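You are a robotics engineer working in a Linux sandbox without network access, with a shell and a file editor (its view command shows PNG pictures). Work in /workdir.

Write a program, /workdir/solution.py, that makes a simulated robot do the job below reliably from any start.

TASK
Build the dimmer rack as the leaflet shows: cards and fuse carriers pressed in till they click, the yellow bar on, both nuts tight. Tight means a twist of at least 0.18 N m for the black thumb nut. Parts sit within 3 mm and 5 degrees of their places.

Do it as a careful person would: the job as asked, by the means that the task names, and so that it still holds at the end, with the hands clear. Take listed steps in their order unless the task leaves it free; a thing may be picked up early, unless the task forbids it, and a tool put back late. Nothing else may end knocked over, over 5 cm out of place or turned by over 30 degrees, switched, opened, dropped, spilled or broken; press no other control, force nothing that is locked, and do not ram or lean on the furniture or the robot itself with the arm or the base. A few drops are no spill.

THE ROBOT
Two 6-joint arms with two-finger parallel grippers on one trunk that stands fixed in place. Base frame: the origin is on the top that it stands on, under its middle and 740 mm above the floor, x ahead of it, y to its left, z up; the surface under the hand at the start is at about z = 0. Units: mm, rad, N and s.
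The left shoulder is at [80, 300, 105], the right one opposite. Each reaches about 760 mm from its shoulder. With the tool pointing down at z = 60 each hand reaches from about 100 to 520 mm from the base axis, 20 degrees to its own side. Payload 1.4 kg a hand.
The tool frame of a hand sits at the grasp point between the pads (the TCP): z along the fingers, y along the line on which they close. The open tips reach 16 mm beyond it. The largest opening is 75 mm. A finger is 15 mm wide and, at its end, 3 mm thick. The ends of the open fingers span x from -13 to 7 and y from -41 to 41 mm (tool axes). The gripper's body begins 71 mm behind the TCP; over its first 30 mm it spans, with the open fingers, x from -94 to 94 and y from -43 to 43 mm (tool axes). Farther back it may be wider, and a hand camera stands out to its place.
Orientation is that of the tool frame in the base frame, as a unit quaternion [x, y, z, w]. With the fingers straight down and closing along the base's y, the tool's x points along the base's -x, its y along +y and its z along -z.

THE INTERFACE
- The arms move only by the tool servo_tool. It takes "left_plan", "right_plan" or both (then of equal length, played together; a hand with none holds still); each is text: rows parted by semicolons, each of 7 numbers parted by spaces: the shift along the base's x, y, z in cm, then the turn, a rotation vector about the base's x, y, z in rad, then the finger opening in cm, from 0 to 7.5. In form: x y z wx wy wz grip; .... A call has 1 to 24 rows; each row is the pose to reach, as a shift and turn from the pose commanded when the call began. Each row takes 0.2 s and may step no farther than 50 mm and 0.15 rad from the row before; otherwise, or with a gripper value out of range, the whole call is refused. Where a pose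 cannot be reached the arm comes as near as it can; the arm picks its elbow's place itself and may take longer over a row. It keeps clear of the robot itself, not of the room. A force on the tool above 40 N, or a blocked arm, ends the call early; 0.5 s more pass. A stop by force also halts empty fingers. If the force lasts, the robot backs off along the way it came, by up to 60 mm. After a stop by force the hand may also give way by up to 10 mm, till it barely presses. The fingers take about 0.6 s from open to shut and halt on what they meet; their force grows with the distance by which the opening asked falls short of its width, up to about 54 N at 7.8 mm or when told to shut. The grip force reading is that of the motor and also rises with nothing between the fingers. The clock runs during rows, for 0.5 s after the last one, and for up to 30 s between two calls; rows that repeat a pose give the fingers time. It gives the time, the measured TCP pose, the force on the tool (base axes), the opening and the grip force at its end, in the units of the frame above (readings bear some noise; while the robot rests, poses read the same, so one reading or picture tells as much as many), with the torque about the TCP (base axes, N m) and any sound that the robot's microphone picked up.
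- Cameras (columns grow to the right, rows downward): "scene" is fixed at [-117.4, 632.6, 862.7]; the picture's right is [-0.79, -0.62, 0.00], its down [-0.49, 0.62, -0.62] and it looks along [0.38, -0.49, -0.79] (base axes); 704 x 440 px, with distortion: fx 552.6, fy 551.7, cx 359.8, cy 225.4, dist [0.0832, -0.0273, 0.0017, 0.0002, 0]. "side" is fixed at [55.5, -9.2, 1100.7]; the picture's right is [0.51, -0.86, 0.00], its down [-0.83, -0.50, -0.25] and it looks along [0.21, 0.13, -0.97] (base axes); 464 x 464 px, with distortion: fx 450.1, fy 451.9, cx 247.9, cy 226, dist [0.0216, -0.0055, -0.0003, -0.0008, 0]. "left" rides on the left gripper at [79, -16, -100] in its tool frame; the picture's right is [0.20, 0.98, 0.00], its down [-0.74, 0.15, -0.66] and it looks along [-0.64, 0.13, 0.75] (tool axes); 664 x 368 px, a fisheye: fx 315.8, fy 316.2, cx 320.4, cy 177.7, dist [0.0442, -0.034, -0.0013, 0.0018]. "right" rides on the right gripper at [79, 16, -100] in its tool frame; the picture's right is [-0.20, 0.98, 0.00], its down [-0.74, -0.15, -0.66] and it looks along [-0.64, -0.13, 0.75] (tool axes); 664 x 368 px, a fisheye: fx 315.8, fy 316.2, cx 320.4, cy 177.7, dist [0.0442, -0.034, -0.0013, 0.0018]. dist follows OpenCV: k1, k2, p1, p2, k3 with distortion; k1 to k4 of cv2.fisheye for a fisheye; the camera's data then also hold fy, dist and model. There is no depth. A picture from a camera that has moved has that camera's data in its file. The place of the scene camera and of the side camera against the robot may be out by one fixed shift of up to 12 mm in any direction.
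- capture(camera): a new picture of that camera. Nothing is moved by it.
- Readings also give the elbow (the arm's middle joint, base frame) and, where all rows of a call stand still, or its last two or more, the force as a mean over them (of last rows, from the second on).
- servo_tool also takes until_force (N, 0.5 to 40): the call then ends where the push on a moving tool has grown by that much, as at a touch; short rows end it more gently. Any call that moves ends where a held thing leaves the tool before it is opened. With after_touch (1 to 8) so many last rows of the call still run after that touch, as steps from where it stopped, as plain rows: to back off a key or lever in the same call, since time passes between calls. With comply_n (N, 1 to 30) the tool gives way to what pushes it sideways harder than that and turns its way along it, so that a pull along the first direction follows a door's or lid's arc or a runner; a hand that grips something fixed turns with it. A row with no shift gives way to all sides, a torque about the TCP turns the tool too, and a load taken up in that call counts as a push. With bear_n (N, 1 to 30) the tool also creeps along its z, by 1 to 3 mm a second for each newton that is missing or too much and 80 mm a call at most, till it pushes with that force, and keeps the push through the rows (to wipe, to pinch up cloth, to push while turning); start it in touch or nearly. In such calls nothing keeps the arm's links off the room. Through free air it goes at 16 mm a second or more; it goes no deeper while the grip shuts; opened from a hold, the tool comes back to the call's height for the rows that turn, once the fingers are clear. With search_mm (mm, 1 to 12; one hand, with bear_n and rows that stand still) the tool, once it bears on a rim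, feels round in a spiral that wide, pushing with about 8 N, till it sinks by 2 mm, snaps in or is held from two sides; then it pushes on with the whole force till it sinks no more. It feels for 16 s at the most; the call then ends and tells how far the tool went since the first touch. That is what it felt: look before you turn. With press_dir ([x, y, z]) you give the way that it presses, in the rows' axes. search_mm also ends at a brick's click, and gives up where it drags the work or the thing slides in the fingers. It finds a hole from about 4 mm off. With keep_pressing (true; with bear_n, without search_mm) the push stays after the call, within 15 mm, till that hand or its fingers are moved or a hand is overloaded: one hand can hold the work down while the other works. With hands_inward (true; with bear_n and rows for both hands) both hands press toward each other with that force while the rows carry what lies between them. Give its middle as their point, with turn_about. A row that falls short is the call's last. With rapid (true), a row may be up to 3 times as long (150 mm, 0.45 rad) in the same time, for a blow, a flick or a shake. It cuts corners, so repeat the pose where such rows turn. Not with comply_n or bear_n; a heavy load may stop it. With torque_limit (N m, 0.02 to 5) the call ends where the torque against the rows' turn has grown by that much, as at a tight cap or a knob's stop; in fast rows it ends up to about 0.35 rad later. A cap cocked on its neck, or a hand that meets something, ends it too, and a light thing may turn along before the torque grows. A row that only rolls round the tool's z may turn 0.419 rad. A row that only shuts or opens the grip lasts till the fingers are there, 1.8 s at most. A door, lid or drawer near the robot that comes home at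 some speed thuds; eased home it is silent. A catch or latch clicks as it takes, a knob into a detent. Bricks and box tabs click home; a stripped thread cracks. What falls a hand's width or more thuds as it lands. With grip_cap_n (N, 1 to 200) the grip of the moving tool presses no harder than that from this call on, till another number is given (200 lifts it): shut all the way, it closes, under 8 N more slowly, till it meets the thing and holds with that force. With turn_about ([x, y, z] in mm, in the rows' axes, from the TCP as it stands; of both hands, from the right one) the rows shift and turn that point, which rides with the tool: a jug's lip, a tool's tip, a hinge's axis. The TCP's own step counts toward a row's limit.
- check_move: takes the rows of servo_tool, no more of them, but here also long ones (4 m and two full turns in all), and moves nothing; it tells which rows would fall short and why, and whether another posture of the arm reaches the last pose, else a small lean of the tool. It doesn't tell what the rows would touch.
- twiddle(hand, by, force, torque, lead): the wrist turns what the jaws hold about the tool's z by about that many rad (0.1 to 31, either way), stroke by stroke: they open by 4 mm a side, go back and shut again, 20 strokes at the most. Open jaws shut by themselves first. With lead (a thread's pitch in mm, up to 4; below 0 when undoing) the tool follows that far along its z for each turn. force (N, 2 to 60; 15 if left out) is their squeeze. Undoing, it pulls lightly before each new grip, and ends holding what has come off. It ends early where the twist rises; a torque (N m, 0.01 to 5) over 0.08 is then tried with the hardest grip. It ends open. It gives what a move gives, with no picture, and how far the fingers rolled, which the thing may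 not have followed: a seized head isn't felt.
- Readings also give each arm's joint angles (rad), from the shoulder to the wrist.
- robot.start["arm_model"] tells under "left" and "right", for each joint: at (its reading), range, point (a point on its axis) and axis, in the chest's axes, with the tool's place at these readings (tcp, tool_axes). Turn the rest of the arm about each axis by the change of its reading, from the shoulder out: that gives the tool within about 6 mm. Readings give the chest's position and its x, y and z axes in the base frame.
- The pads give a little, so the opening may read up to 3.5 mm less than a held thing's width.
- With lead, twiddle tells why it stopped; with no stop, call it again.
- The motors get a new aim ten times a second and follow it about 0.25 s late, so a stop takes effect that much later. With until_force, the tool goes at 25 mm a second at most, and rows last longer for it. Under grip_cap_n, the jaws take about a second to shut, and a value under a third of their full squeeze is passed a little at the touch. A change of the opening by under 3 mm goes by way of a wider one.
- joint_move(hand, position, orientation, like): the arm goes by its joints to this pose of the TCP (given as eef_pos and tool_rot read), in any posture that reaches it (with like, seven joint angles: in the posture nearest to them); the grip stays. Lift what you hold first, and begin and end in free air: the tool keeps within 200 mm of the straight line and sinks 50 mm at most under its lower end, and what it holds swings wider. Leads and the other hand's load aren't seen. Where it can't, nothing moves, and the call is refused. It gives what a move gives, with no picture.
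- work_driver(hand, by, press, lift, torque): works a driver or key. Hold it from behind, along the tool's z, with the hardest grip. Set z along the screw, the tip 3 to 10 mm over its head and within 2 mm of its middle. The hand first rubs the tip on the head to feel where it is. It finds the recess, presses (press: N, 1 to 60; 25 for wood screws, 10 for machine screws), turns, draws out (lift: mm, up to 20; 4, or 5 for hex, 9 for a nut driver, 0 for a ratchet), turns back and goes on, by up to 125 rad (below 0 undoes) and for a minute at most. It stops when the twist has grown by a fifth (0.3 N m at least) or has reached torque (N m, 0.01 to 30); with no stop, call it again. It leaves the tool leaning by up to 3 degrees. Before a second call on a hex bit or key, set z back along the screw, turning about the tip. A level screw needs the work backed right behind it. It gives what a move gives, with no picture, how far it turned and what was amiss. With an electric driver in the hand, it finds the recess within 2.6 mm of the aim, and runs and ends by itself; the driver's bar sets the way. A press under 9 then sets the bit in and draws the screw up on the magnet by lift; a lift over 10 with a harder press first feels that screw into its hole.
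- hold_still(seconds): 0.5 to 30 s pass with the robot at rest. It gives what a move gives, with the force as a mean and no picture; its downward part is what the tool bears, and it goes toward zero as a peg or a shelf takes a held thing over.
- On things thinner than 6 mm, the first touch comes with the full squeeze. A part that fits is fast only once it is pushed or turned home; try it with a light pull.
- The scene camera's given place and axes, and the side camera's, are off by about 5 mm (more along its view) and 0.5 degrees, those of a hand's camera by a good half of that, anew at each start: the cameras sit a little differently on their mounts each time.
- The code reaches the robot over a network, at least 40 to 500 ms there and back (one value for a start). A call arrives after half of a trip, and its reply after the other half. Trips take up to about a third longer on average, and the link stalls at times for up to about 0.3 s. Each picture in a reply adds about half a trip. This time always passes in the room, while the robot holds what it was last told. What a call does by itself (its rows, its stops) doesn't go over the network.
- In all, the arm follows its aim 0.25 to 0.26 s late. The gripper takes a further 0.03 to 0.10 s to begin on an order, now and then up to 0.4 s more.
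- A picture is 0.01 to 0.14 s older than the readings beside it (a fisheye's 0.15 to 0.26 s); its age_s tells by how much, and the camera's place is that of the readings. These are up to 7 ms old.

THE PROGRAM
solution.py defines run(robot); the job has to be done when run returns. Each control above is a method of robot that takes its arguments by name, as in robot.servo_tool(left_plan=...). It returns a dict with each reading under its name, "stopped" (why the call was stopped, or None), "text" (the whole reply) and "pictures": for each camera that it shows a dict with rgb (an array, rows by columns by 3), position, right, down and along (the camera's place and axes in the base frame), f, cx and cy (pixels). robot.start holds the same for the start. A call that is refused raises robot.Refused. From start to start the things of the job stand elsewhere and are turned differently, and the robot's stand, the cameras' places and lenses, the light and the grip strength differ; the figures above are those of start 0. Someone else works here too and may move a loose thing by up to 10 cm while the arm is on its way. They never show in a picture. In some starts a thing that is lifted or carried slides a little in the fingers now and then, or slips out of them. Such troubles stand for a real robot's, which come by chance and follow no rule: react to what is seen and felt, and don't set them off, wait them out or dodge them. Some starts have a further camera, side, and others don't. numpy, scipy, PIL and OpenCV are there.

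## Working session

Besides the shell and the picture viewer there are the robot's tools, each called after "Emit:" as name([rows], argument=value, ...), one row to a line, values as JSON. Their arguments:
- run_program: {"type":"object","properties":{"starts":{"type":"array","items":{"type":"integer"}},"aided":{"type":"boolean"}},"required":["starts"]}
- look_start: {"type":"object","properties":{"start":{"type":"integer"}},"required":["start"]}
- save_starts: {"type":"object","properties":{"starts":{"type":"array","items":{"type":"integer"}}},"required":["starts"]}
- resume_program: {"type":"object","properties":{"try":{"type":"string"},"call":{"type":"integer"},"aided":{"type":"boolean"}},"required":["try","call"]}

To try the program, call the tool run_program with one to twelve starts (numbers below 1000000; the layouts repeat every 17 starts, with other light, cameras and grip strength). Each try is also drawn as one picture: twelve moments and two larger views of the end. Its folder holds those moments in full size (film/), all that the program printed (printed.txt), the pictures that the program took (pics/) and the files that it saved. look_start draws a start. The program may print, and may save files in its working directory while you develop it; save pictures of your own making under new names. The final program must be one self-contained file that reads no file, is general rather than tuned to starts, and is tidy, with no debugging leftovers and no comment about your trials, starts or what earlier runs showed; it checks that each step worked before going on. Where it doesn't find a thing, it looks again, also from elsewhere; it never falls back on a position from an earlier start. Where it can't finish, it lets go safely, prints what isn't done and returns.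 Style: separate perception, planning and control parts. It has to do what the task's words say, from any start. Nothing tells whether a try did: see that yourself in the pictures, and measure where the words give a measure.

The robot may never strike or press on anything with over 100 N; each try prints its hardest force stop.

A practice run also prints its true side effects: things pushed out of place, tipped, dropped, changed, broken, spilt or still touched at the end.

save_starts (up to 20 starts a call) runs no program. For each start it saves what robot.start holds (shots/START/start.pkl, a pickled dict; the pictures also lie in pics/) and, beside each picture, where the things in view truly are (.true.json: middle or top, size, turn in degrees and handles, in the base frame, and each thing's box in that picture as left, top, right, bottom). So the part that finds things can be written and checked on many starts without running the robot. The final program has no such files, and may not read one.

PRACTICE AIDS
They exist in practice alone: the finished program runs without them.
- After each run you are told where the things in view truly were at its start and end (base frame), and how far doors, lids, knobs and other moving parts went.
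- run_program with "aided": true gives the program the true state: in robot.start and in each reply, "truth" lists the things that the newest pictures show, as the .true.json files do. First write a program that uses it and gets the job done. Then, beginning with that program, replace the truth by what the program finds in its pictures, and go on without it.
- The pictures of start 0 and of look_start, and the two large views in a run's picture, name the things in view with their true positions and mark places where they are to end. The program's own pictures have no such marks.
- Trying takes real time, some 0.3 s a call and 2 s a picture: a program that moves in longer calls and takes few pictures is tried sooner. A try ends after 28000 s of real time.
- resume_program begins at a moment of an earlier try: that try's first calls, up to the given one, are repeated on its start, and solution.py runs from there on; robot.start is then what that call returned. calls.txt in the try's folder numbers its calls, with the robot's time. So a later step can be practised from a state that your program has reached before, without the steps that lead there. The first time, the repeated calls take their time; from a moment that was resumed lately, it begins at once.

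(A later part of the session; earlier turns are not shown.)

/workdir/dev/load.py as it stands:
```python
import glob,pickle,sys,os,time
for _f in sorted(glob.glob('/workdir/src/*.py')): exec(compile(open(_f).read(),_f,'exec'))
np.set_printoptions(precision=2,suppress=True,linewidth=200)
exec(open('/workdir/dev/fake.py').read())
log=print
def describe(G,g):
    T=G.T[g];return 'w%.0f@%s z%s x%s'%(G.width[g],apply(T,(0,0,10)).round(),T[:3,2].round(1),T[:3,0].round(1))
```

```bash
cd /workdir && cat src/c_view.py; cat dev/replay.py tmp/v1.py
```

```text
# =====================================================================================
# Perception, part 1: pictures of the hand cameras, their colours and their edges
# =====================================================================================

# Colours as blobs in (log red / green, log blue / green, log green), the board being white:
# colour, weight, middle, spread of each, and the three correlations.
COLOUR_BLOBS = np.array([
    (BOARD, 0.05, 0.06, -0.20, -0.04, 0.029, 0.086, 0.14, -0.70, -0.18, 0.16),
    (BOARD, 0.95, 0.00, 0.00, -0.03, 0.020, 0.021, 0.17, -0.01, 0.02, 0.08),
    (BOARD, 0.03, -0.04, -0.02, -0.80, 0.050, 0.045, 0.35, 0.00, 0.00, 0.00),
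    (MAT, 0.96, -0.29, 0.24, -0.35, 0.027, 0.022, 0.15, -0.16, 0.03, 0.02),
    (MAT, 0.04, -0.30, 0.21, -1.00, 0.050, 0.045, 0.35, 0.00, 0.00, 0.00),
    (GREY, 0.09, -0.12, 0.06, -1.64, 0.071, 0.063, 0.27, 0.56, 0.23, 0.08),
    (GREY, 0.91, -0.03, 0.07, -0.82, 0.029, 0.036, 0.32, -0.21, 0.22, 0.15),
    (BLACK, 0.26, -0.15, 0.14, -1.74, 0.100, 0.101, 0.32, -0.29, -0.10, 0.08),
    (BLACK, 0.74, 0.00, 0.03, -1.28, 0.033, 0.036, 0.29, 0.00, 0.05, 0.30),
    (BLUE, 0.08, -0.56, 0.43, -1.38, 0.138, 0.069, 0.25, 0.10, -0.11, 0.13),
    (BLUE, 0.92, -0.42, 0.47, -0.77, 0.094, 0.054, 0.27, -0.78, 0.44, -0.29),
    (RED, 0.16, 0.87, -0.13, -1.56, 0.110, 0.094, 0.29, -0.01, -0.46, 0.04),
    (RED, 0.84, 0.83, -0.06, -1.00, 0.136, 0.044, 0.31, -0.61, -0.73, 0.56),
    (GREEN, 0.09, -0.51, -0.39, -1.16, 0.117, 0.070, 0.34, -0.06, 0.41, -0.14),
    (GREEN, 0.91, -0.55, -0.42, -0.57, 0.087, 0.062, 0.20, 0.85, 0.39, 0.40),
    (PCB, 0.06, -0.90, -0.28, -0.74, 0.189, 0.148, 0.17, 0.82, 0.42, 0.36),
    (PCB, 0.76, -0.60, -0.33, -0.60, 0.150, 0.058, 0.17, 0.78, 0.29, 0.22),
    (PCB, 0.18, -0.25, -0.14, -0.41, 0.136, 0.093, 0.36, 0.92, 0.81, 0.80),
    (YELLOW, 0.13, 0.17, -0.87, -0.53, 0.025, 0.158, 0.20, -0.44, -0.03, 0.22),
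    (YELLOW, 0.87, 0.16, -0.76, 0.04, 0.021, 0.126, 0.12, -0.37, -0.11, 0.25),
    (GOLD, 0.85, 0.19, -0.54, -0.29, 0.037, 0.068, 0.31, -0.57, -0.07, 0.01),
    (GOLD, 0.15, 0.05, -0.33, 0.46, 0.050, 0.114, 0.11, -0.63, -0.45, 0.31),
    (ORANGE, 1.00, 0.49, -0.60, -0.50, 0.055, 0.142, 0.29, -0.75, 0.02, 0.00),
    (PINK, 1.00, 0.39, 0.08, -0.55, 0.037, 0.024, 0.35, 0.12, -0.40, 0.24),
    (METAL, 0.36, -0.07, 0.08, -0.69, 0.067, 0.056, 0.25, -0.83, 0.68, -0.65),
    (METAL, 0.64, 0.02, 0.00, -0.16, 0.025, 0.031, 0.33, -0.23, 0.07, 0.47),
    (HOLE, 1.00, 0.05, -0.20, -1.80, 0.100, 0.350, 0.55, -0.70, 0.30, -0.30),
])
COLOUR_SHARES = np.array([0.25, 0.25, 0.15, 0.1, 0.03, 0.02, 0.02, 0.08, 0.02, 0.01, 0.01, 0.01, 0.02, 0.01], np.float32)


def colour_features(rgb, white):
    logs = np.log(np.asarray(rgb, np.float32) / np.float32(white) + np.float32(0.05))
    return np.stack([logs[..., 0] - logs[..., 1], logs[..., 2] - logs[..., 1], logs[..., 1]], axis=-1)


def colour_likelihood(rgb, white):
    """How well pixels fit each colour; the last entry stands for an unknown colour."""
    features = colour_features(rgb, white).reshape(-1, 3)
    fits = np.zeros((ANY + 1, len(features)), np.float32)
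    for colour, weight, *rest in COLOUR_BLOBS:
        a, b, c = rest[6:]
        root = np.linalg.cholesky(np.array([[1, a, b], [a, 1, c], [b, c, 1]]) * np.outer(rest[3:6], rest[3:6]))
        off = np.float32(np.linalg.inv(root)) @ (features - np.float32(rest[:3])).T
        tail = 1 / (1 + (off * off).sum(axis=0) / 5)
        fits[int(colour)] += np.float32(weight / root.diagonal().prod()) * (tail * tail) ** 2
    fits[ANY] = COLOUR_SHARES @ fits[:ANY] + 0.3
    return fits.T.reshape(np.shape(rgb)[:-1] + (ANY + 1,))


class Lens:
    """A fisheye lens."""

    def __init__(self, picture):
        self.focal = np.array([picture["f"], picture["fy"]], np.float32)
        self.centre = np.array([picture["cx"], picture["cy"]], np.float32)
        self.k = [np.float32(k) for k in picture["dist"]]
        self.size = np.array(picture["rgb"].shape[1::-1])
        cells = np.stack(np.meshgrid(*(np.arange(n // 2) for n in self.size)), axis=-1) * 2 + 0.5
        self.cell_rays, self.cell_used = self.rays(cells).astype(np.float32), self.sees(cells)

    def stretch(self, angle):
        s, k = angle * angle, self.k
        return 1 + s * (k[0] + s * (k[1] + s * (k[2] + s * k[3])))

    def project(self, points):
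        out = np.sqrt(points[..., 0] ** 2 + points[..., 1] ** 2) + 1e-6
        angle = np.minimum(np.arctan2(out, points[..., 2]), 1.5)
        return self.centre + self.focal * points[..., :2] * (angle * self.stretch(angle) / out)[..., None]

    def rays(self, pixels):
        flat = (pixels - self.centre) / self.focal
        out = angle = np.linalg.norm(flat, axis=-1, keepdims=True) + 1e-9
        for _ in range(5):
            angle = out / self.stretch(angle)
        return np.concatenate([flat / out * np.sin(angle), np.cos(angle)], axis=-1)

    def sees(self, pixels, border=3):
        return ((pixels > border) & (pixels < self.size - 1 - border)).all(axis=-1) & (
            np.linalg.norm((pixels - self.centre) / self.focal, axis=-1) < 1.0)


def cast(things, origin, rays):
    """Depth, colour and face number where rays first meet any of the things (pairs of body and pose)."""
    depth, colour, face = np.full(len(rays), np.inf), np.full(len(rays), ANY), np.full(len(rays), -1)
    for number, (body, T) in enumerate(things):
        reach, met = body.cast(apply(inv(T), origin), rays @ T[:3, :3])
        nearer = reach < depth
        depth[nearer], colour[nearer] = reach[nearer], body.colours[met[nearer]]
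        face[nearer] = 10000 * number + met[nearer]
    return depth, colour, face


class View:
    """One picture of a hand camera, with all that is known about how it was taken."""

    def __init__(self, rgb, lens, hand, stances):
        self.rgb, self.lens, self.hand, self.stances = rgb, lens, hand, stances
        self.white, self.camera, self.robot_parts, self.sighting = None, ORIGIN, [], None

    def sample(self, pixels):
        return cv2.remap(self.rgb.astype(np.float32), pixels.astype(np.float32), None, cv2.INTER_LINEAR,
                         borderMode=cv2.BORDER_REPLICATE)

    def outline(self, body, T, others):
        """The body's edge points that should show: index, pixel, normal, colours on both sides."""
        to_camera = inv(self.camera) @ T
        points = apply(to_camera, body.edge)
        facing = np.einsum("ijk,ik->ij", body.sides, unit(inv(to_camera)[:3, 3] - body.edge)) > 0
        pixels = self.lens.project(points)
        along = self.lens.project(points + body.tangent @ to_camera[:3, :3].T) - pixels
        clear = np.linalg.norm(along, axis=1) * np.linalg.norm(points, axis=1) > 0.3 * self.lens.focal[0]
        index = np.flatnonzero(clear & self.lens.sees(pixels) & facing.any(axis=1)
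                               & ~(body.smooth & facing.all(axis=1)))
        pixels, normals = pixels[index], unit(along[index]) @ [[0, 1], [-1, 0]]
        probes = pixels + np.multiply.outer([0, -0.9, 0.9], normals)
        depth, colour, face = (a.reshape(3, -1) for a in cast(
            [(body, T)] + list(others) + self.robot_parts, self.camera[:3, 3],
            self.lens.rays(probes.reshape(-1, 2)) @ self.camera[:3, :3].T))
        span = np.linalg.norm(points[index], axis=1)
        shown = (depth[0] > span - 0.6) & (depth[1:].min(axis=0) > span - 12) & (face[1] != face[2])
        return index[shown], pixels[shown], normals[shown], colour[1:, shown].T

    def find_edges(self, body, T, others, reach):
        """Seeks the body's edges within so many pixels. Gives for each edge point its place on the body,
        the plane through the camera on which it was seen, and how good the match is (0 to 1)."""
        index, pixels, normals, colours = self.outline(body, T, others)
        if not len(index):
            return np.zeros((0, 3)), np.zeros((0, 3)), np.zeros(0)
        step = 0.5 if reach < 6 else 1.0
        pad, half = int(3 / step), int(round(0.5 / step + 0.01))
        offsets = np.arange(-int(reach / step) - pad, int(reach / step) + pad + 1) * step
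        line = pixels[:, None] + offsets[:, None] * normals[:, None]
        beside = (normals @ [[0, 1], [-1, 0]])[:, None]
        rgb = (self.sample(line) + self.sample(line + beside) + self.sample(line - beside)) / 3
        level = ndimage.uniform_filter1d(rgb.mean(axis=2), 2 * pad + 1, axis=1) + 0.25 * np.mean(self.white)
        jump = np.linalg.norm(np.roll(rgb, -half, axis=1) - np.roll(rgb, half, axis=1), axis=2) / (2 * half * step)
        fits = colour_likelihood(rgb, self.white)
        odds = np.take_along_axis(fits, colours[:, None, :], axis=2)
        known = colours != ANY
        rival = np.where((colours[:, 0] != colours[:, 1])[:, None, None], odds[..., ::-1], 0) + fits[..., ANY:]
        belief = ndimage.uniform_filter1d(odds / (odds + 0.5 * rival), pad - 1, axis=1)
        before, after = np.roll(belief, pad // 2, axis=1), np.roll(belief, -(pad // 2), axis=1)
        change = np.clip(((before - after) * [1, -1] * known[:, None]).sum(axis=2)
                         / np.maximum(known.sum(axis=1), 1)[:, None], 0, 1)
        match = np.where((colours[:, 0] == colours[:, 1])[:, None],
                         0.5 * before[..., 0] * after[..., 0], 0.12 + change) * known.any(axis=1)[:, None]
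        peak = (jump >= np.roll(jump, 1, axis=1)) & (jump > np.roll(jump, -1, axis=1))
        score = (np.minimum(match * 1.3, 1) * np.tanh(jump / level / 0.12) * peak)[:, pad:-pad]
        best = (score * np.exp(-0.7 * (offsets[pad:-pad] / reach) ** 2)).argmax(axis=1)
        rows = np.arange(len(index))
        low, middle, high = (jump[rows, best + pad + k] for k in (-1, 0, 1))
        fine = np.clip(0.5 * (high - low) / np.maximum(2 * middle - low - high, 1e-6), -0.5, 0.5)
        found = pixels + (offsets[best + pad] + fine * step)[:, None] * normals
        planes = unit(np.cross(self.lens.rays(found), self.lens.rays(found + beside[:, 0])))
        return body.edge[index], planes, score[rows, best]


def edge_rows(to_camera, points, planes, focal):
    """Misfit of edge points in pixels, and how it changes with a shift and a turn in the body's axes."""
    seen = apply(to_camera, points)
    scale = focal / np.linalg.norm(seen, axis=1)
    pull = planes @ to_camera[:3, :3] * scale[:, None]
    return (planes * seen).sum(axis=1) * scale, np.c_[pull, np.cross(points, pull)]


def about(point):
    """Turns a small shift and turn at the origin into the same motion, told at the given point."""
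    lever = np.eye(6)
    lever[:3, 3:] = np.cross(np.eye(3), point).T
    return lever


def spring_at(point, mm, rad):
    return about(point).T @ np.diag(np.repeat([mm ** -2.0, rad ** -2.0], 3)) @ about(point)


def fit_pose(body, T, views, others, reaches, spring, rest=None):
    """Moves a body till its edges lie on those in the views, held by a spring to its pose of rest.
    Gives the pose, the share of its edges that were found there, and the information matrix."""
    rest = T if rest is None else rest
    for reach in reaches:
        found = [view.find_edges(body, T, others, reach) for view in views]
        quality = np.concatenate([f[2] for f in found])
        for _ in range(4):
            rows = [edge_rows(inv(v.camera) @ T, f[0], f[1], v.lens.focal[0]) for v, f in zip(views, found)]
            misfit, slopes = (np.concatenate(part) for part in zip(*rows))
            weights = quality ** 2 / (1 + (misfit / max(reach / 4, 0.6)) ** 2) / max(reach / 3, 1)
            information = slopes.T @ (slopes * weights[:, None])
            pull = slopes.T @ (weights * misfit) + spring @ six(inv(rest) @ T)
            T = T @ small(-np.linalg.solve(information + spring, pull))
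    share = (np.minimum(quality / 0.3, 1) * (abs(misfit) < 1.2)).sum() / (len(misfit) + 5)
    return T, share, information


def evolve(score, states, vary, spread, rounds, rng):
    """Improves the best of some guesses side by side. A round: how many to keep, tries for each, step size."""
    values = score(states)
    for keep, tries, size in rounds:
        best = np.argsort(-values)[:keep]
        states, values, rows = states[best], values[best], np.arange(len(best))
        steps = rng.normal(0, size, (len(best), tries, len(spread))) * spread
        young = vary(np.repeat(states, tries, axis=0), steps.reshape(-1, len(spread)))
        marks = score(young).reshape(-1, tries)
        order = np.argsort(-marks, axis=1)[:, :max(tries // 5, 2)]
        mean = vary(states, steps[rows[:, None], order].mean(axis=1))
        pool = np.stack([states, young[rows * tries + order[:, 0]], mean])
        marks = np.stack([values, marks[rows, order[:, 0]], score(mean)])
        states, values = pool[marks.argmax(axis=0), rows], marks.max(axis=0)
    order = np.argsort(-values)
    return states[order], values[order]


class Evidence:
    """How much better each colour explains the cells (2 x 2 pixels) of a view than the known things do."""

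    def __init__(self, view, fixed):
        self.view, self.shape = view, view.lens.cell_used.shape
        fits = colour_likelihood(cv2.resize(view.rgb, self.shape[::-1], interpolation=cv2.INTER_AREA), view.white)
        self.fits = np.log(fits + np.float32(0.15) * fits[..., ANY:]).astype(np.float16)
        self.backdrop = self.render(list(fixed) + view.robot_parts,
                                    np.where(view.lens.cell_used, np.inf, 0), np.full(self.shape, ANY))
        self.explain([])

    def render(self, things, depth, colour):
        rays = self.view.lens.cell_rays.reshape(-1, 3) @ np.float32(self.view.camera[:3, :3].T)
        reach, met, _ = (a.reshape(self.shape) for a in cast(things, self.view.camera[:3, 3], rays))
        return np.float32(np.minimum(reach, depth)), np.int8(np.where(reach < depth, met, colour))

    def explain(self, things):
        """Takes these loose things as known, too."""
        self.depth, self.colour = self.render(things, *self.backdrop)
        self.explained = np.max([np.take_along_axis(self.fits, np.roll(self.colour, by, (0, 1))[..., None], axis=2)
                                 for by in ((0, 0), (0, 1), (0, -1), (1, 0), (-1, 0))], axis=0).astype(np.float32)

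    def gain(self, cell, colour):
        return np.clip(self.fits.ravel()[cell * (ANY + 1) + colour] - self.explained.ravel()[cell], -2.5, 2.5)

    def cells(self, x, y, z):
        """The cell in which points (in the camera's axes) show, and their distance."""
        lens, out = self.view.lens, np.sqrt(x * x + y * y) + np.float32(1e-6)
        angle = np.minimum(np.arctan2(out, z), np.float32(1.5))
        scale = angle * lens.stretch(angle) / out
        column, row = (np.clip((lens.centre[k] + 0.5) / 2 + lens.focal[k] / 2 * scale * value, 0,
                               self.shape[1 - k] - 1).astype(np.int32) for k, value in enumerate((x, y)))
        return row * self.shape[1] + column, np.sqrt(out * out + z * z)

    def weigh(self, skin, to_camera):
        """For each of some poses of a body's skin: the gain summed over its cells, and the number of those."""
        seen = np.float32(to_camera[:, :3, :3]) @ skin.points.T + np.float32(to_camera[:, :3, 3:])
        cell, span = self.cells(seen[:, 0], seen[:, 1], seen[:, 2])
        eyes = np.float32(inv(to_camera)[:, :3, 3])
        facing = (eyes @ skin.normals.T - (skin.points * skin.normals).sum(axis=1)) / span
        size = (np.maximum(facing, 0) * skin.areas[((eyes - skin.middle) @ skin.sides.T).argmax(axis=1)]
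                * (span < self.depth.ravel()[cell] + 4) * (self.view.lens.focal[0] / 2 / np.maximum(span, 170)) ** 2)
        return (size * self.gain(cell, skin.colours)).sum(axis=1), size.sum(axis=1)
exec(open('/workdir/dev/load.py').read())
def load(run):
    D=pickle.load(open(f'/workdir/runs/{run}/dev.pkl','rb'));start=int(run.split('start')[1])
    sc=Scene(Fake(0));views=[]
    for h,m in sc.models.items():
        d=D['models'][h];m.stand=d['stand'];m.sightings=d['sightings'];m.finger_sighting=d['finger_sighting'];m.adopt(d['x'])
    for k,d in enumerate(D['views']):
        v=View(d['rgb'],sc.lens[d['hand']],d['hand'],d['stances']);v.white=d['white'];v.sighting=d['sighting'];v.truth=d['truth'];v.number=k;v.parts=d['parts'];v.call=d['call'];v.camera0=d['camera'];place_view(v,sc.models);views.append(v);sc.white[v.hand]=v.white
    sc.leaflet=[(LEAFLET,T) for T in D['leaflet']]
    for a in sc.arms.values(): a.raw=a.aim=forward(a.hand,REST)
    return sc,views,D
def draw(view,things,others=(),sc=2,gamma=.7,colour=(255,0,255),flip=True):
    im=cv2.resize((255*(view.rgb[...,::-1]/255)**gamma).astype(np.uint8),None,fx=sc,fy=sc,interpolation=cv2.INTER_CUBIC)
    for k,(b,T) in enumerate(things):
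        if not len(b.edge): continue
        i,px,n,c=view.outline(b,T,[t for j,t in enumerate(things) if j!=k]+list(others))
        for p in px: cv2.circle(im,tuple(np.round(((p+.5)*sc-.5)*16).astype(int)),int(6*sc),colour,-1,cv2.LINE_AA,4)
    if flip: im=im[::-1,::-1].copy()
    cv2.putText(im,str(getattr(view,'number','')),(5,22),0,.7,(0,255,255),2)
    return im
def sheet(ims,cols,name='a'):
    ims=list(ims)
    while len(ims)%cols: ims.append(np.zeros_like(ims[0]))
    cv2.imwrite(f'/workdir/tmp/{name}.png',np.vstack([np.hstack(ims[i:i+cols]) for i in range(0,len(ims),cols)]))
def residuals(m):
    q,seen,w=(np.array(c) for c in zip(*m.sightings));e=six(seen@inv(m.camera(q,m.x)))
    return np.einsum('ni,nij,nj->n',e,w,e)
def show_model(m):
    x=m.x;print(m.hand,'base',x[:3],np.degrees(x[3:6]),'off',np.degrees(x[6:12]),'sag',np.degrees(x[12:18]),'mount',x[18:21],np.degrees(x[21:]))
exec(open('/workdir/dev/replay.py').read())
run=sys.argv[1];nums=[int(a) for a in sys.argv[3:]];half=int(sys.argv[2])
sc,views,D=load(run);ims=[]
for n in nums:
    v=views[n];v.camera=v.camera0
    tools={h:sc.models[h].tool(v.stances[h][0]) for h in HANDS}
    k=min(range(len(v.parts)),key=lambda k:min(np.linalg.norm(apply(v.parts[k][1],SHAPES[v.parts[k][0]].middle)-tools[h][:3,3]) for h in HANDS if v.stances[h][1]<60))
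    th=[(SHAPES[a],T) for a,T in v.parts];s=max(2,int(round(200/half)))
    c=v.lens.project(apply(inv(v.camera),apply(th[k][1],th[k][0].middle*[1,1,.4])))
    for t in ([],[th[k],(FIXTURE,ORIGIN)]):
        im=draw(v,t,[x for j,x in enumerate(th) if j!=k],sc=s,gamma=.6,flip=False)
        im=cv2.getRectSubPix(im,(2*half*s,2*half*s),tuple(float(x) for x in (c+.5)*s))[::-1,::-1].copy();cv2.putText(im,'%d %s'%(n,v.hand),(5,20),0,.6,(0,255,255),2);ims.append(im)
sheet(ims,4)
```

```bash
cd /workdir && sed -n '/c104 v40/,/c130 v50/p' runs/017_start7/dev.txt | grep -v "look \|capture" | cut -c1-210; python3 tmp/v1.py 017_start7 45 38 39 40 41 44 45 46 47
```

```text
[408 c104 v40 cpu38]       locate nut gain 1.68 share 0.67 cells 525 by [ 0.04  0.45 -0.3  -0.11 -0.16 -0.03]
[408 c104 v40 cpu38]       again  nut gain 1.68 share 0.67 cells 525 by [ 0.04  0.45 -0.3  -0.11 -0.16 -0.03]
[408 c104 v40 cpu38]       hover [-0.48 -0.05 -1.31 -0.18 -0.11  0.14]
[411 c105 v40 cpu38]     servo_tool left {'left_plan': 6} t 242.1 F [-0.3, -0.1, 0.1] Mz 0.0 gap 24.1 54.3  
[411 c105 v40 cpu38] EX   touch [-0.48  1.13  1.04 -0.08  0.05 -0.  ]
[448 c106 v40 cpu38]     servo_tool left {'left_plan': 2, 'search_mm': 4, 'bear_n': 4, 'press_dir': [0, 0, -1]} t 259.8 F [-0.36, 0.12, 4.96] Mz -0.21 gap 23.9 53.7  {'the left tool went since the first touch':
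[448 c106 v40 cpu38] EX mode 5 at [-1.1   2.98 -7.38 -0.2   2.15 -0.62] F [-0.36  0.12  4.96]
[454 c107 v40 cpu38]     servo_tool left {'left_plan': 9} t 262.4 F [0.2, 0.4, 2.2] Mz -0.1 gap 23.8 54.0  
[454 c107 v40 cpu38] EX      then [-1.98  2.09 -7.31  0.09  1.07 -0.05] F [0.2 0.4 2.2] [([307.0, 219.0, 127.0], 119.0, 0)]
[457 c108 v40 cpu38]     servo_tool left {'left_plan': 7} t 264.5 F [0.4, -0.4, 0.2] Mz -0.03 gap 23.8 53.3  
[461 c109 v40 cpu38]     servo_tool left {'left_plan': 10} t 267.2 F [-0.3, 0.6, -0.1] Mz 0.01 gap 23.8 53.7  
[461 c109 v40 cpu38]          centre [-4.   -5.54 -7.48] [-1.41  1.91  0.8 ]
[465 c111 v42 cpu39]       locate nut gain 1.64 share 0.75 cells 528 by [-0.03  0.18  1.25  0.96  0.77  0.01]
[465 c111 v42 cpu39]       hover [ 6.66  3.11 -6.33  1.16 -1.62  0.8 ]
[468 c112 v42 cpu39]     servo_tool left {'left_plan': 11} t 271.2 F [0.1, 0.8, 0.7] Mz 0.04 gap 23.8 54.1  
[468 c112 v42 cpu39]          centre [-0.78 -1.53 -2.5 ] [-0.2   0.44  0.19]
[471 c114 v44 cpu39]       locate nut gain 1.69 share 0.75 cells 529 by [-0.61  0.62 -0.64 -0.28 -0.18 -0.  ]
[471 c114 v44 cpu39]       hover [ 0.83  1.08 -3.19 -0.29 -0.74  0.33]
[475 c115 v44 cpu39]     servo_tool left {'left_plan': 10} t 274.8 F [-0.2, 0.2, 0.0] Mz 0.01 gap 23.8 54.1  
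[475 c115 v44 cpu39]          centre [-0.14 -0.08  0.36] [-0.12  0.06  0.2 ]
[479 c117 v46 cpu39]       locate nut gain 1.64 share 0.80 cells 527 by [-0.01 -0.11  0.29  0.51  0.49  0.04]
[479 c117 v46 cpu39]       hover [ 0.02 -0.17  0.43  0.56  0.37  0.21]
[482 c118 v46 cpu39]     servo_tool left {'left_plan': 9} t 278.3 F [0.3, -0.3, 1.6] Mz 0.0 gap 23.8 53.7  
[482 c118 v46 cpu39] EX mode 0 at [ 0.15  0.11 -2.53  0.43  0.21 -0.04] F [ 0.3 -0.3  1.6]
[483 c119 v46 cpu39]     servo_tool left {'left_plan': 3} t 279.6 F [-1.7, 0.9, 2.0] Mz 0.02 gap 23.8 53.9  
[483 c119 v46 cpu39] EX      then [ 0.25  0.29 -2.63  0.43  0.21 -0.04] F [-1.7  0.9  2. ] [([303.0, 220.0, 131.0], 119.0, 1)]
[485 c120 v46 cpu39]     servo_tool left {'left_plan': 7} t 281.7 F [-0.2, 0.2, 0.0] Mz 0.0 gap 23.8 53.7  
[488 c121 v46 cpu39]     servo_tool left {'left_plan': 10} t 284.5 F [0.3, -0.7, 0.0] Mz 0.0 gap 23.8 54.7  
[488 c121 v46 cpu39]          centre [-0.53  0.11 -0.39] [-0.08  0.16 -0.15]
[492 c123 v48 cpu40]       locate nut gain 1.67 share 0.67 cells 536 by [-0.77  0.72 -1.2  -0.54 -0.22  0.01]
[492 c123 v48 cpu40]       again  nut gain 1.67 share 0.67 cells 536 by [-0.77  0.72 -1.2  -0.54 -0.22  0.01]
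[492 c123 v48 cpu40]       hover [-0.14  0.21 -1.66 -0.61 -0.45 -0.1 ]
[495 c124 v48 cpu40]     servo_tool left {'left_plan': 10} t 288.4 F [-0.7, 1.0, 0.0] Mz -0.04 gap 23.8 54.3  
[495 c124 v48 cpu40]          centre [-0.95 -0.6  -0.87] [ 0.13  0.17 -0.27]
[499 c126 v50 cpu40]       locate nut gain 1.56 share 0.77 cells 528 by [ 0.37 -0.75  0.93  0.7   0.39  0.07]
[499 c126 v50 cpu40]       hover [ 1.17 -1.26 -0.15  0.44  0.21 -0.1 ]
[506 c127 v50 cpu40]     servo_tool left {'left_plan': 24} t 294.9 F [-0.1, -0.4, 1.5] Mz 0.01 gap 23.8 54.3  
[506 c127 v50 cpu40] EX mode 1 at [ 0.91 -0.78 -2.79 -0.07  0.02  0.2 ] F [-0.1 -0.4  1.5]
[508 c128 v50 cpu40]     servo_tool left {'left_plan': 4} t 296.5 F [-0.2, -0.2, 1.6] Mz 0.01 gap 23.8 54.1  
[508 c128 v50 cpu40] EX      then [ 0.34 -0.68 -2.87 -0.01  0.11  0.2 ] F [-0.2 -0.2  1.6] [([302.0, 220.0, 131.0], 119.0, 2)]
[510 c129 v50 cpu40]     servo_tool left {'left_plan': 7} t 298.6 F [0.5, 0.2, 0.7] Mz 0.0 gap 23.8 54.0  
[513 c130 v50 cpu40]     servo_tool left {'left_plan': 10} t 301.3 F [0.0, 0.0, -0.2] Mz -0.02 gap 23.8 54.1  
```

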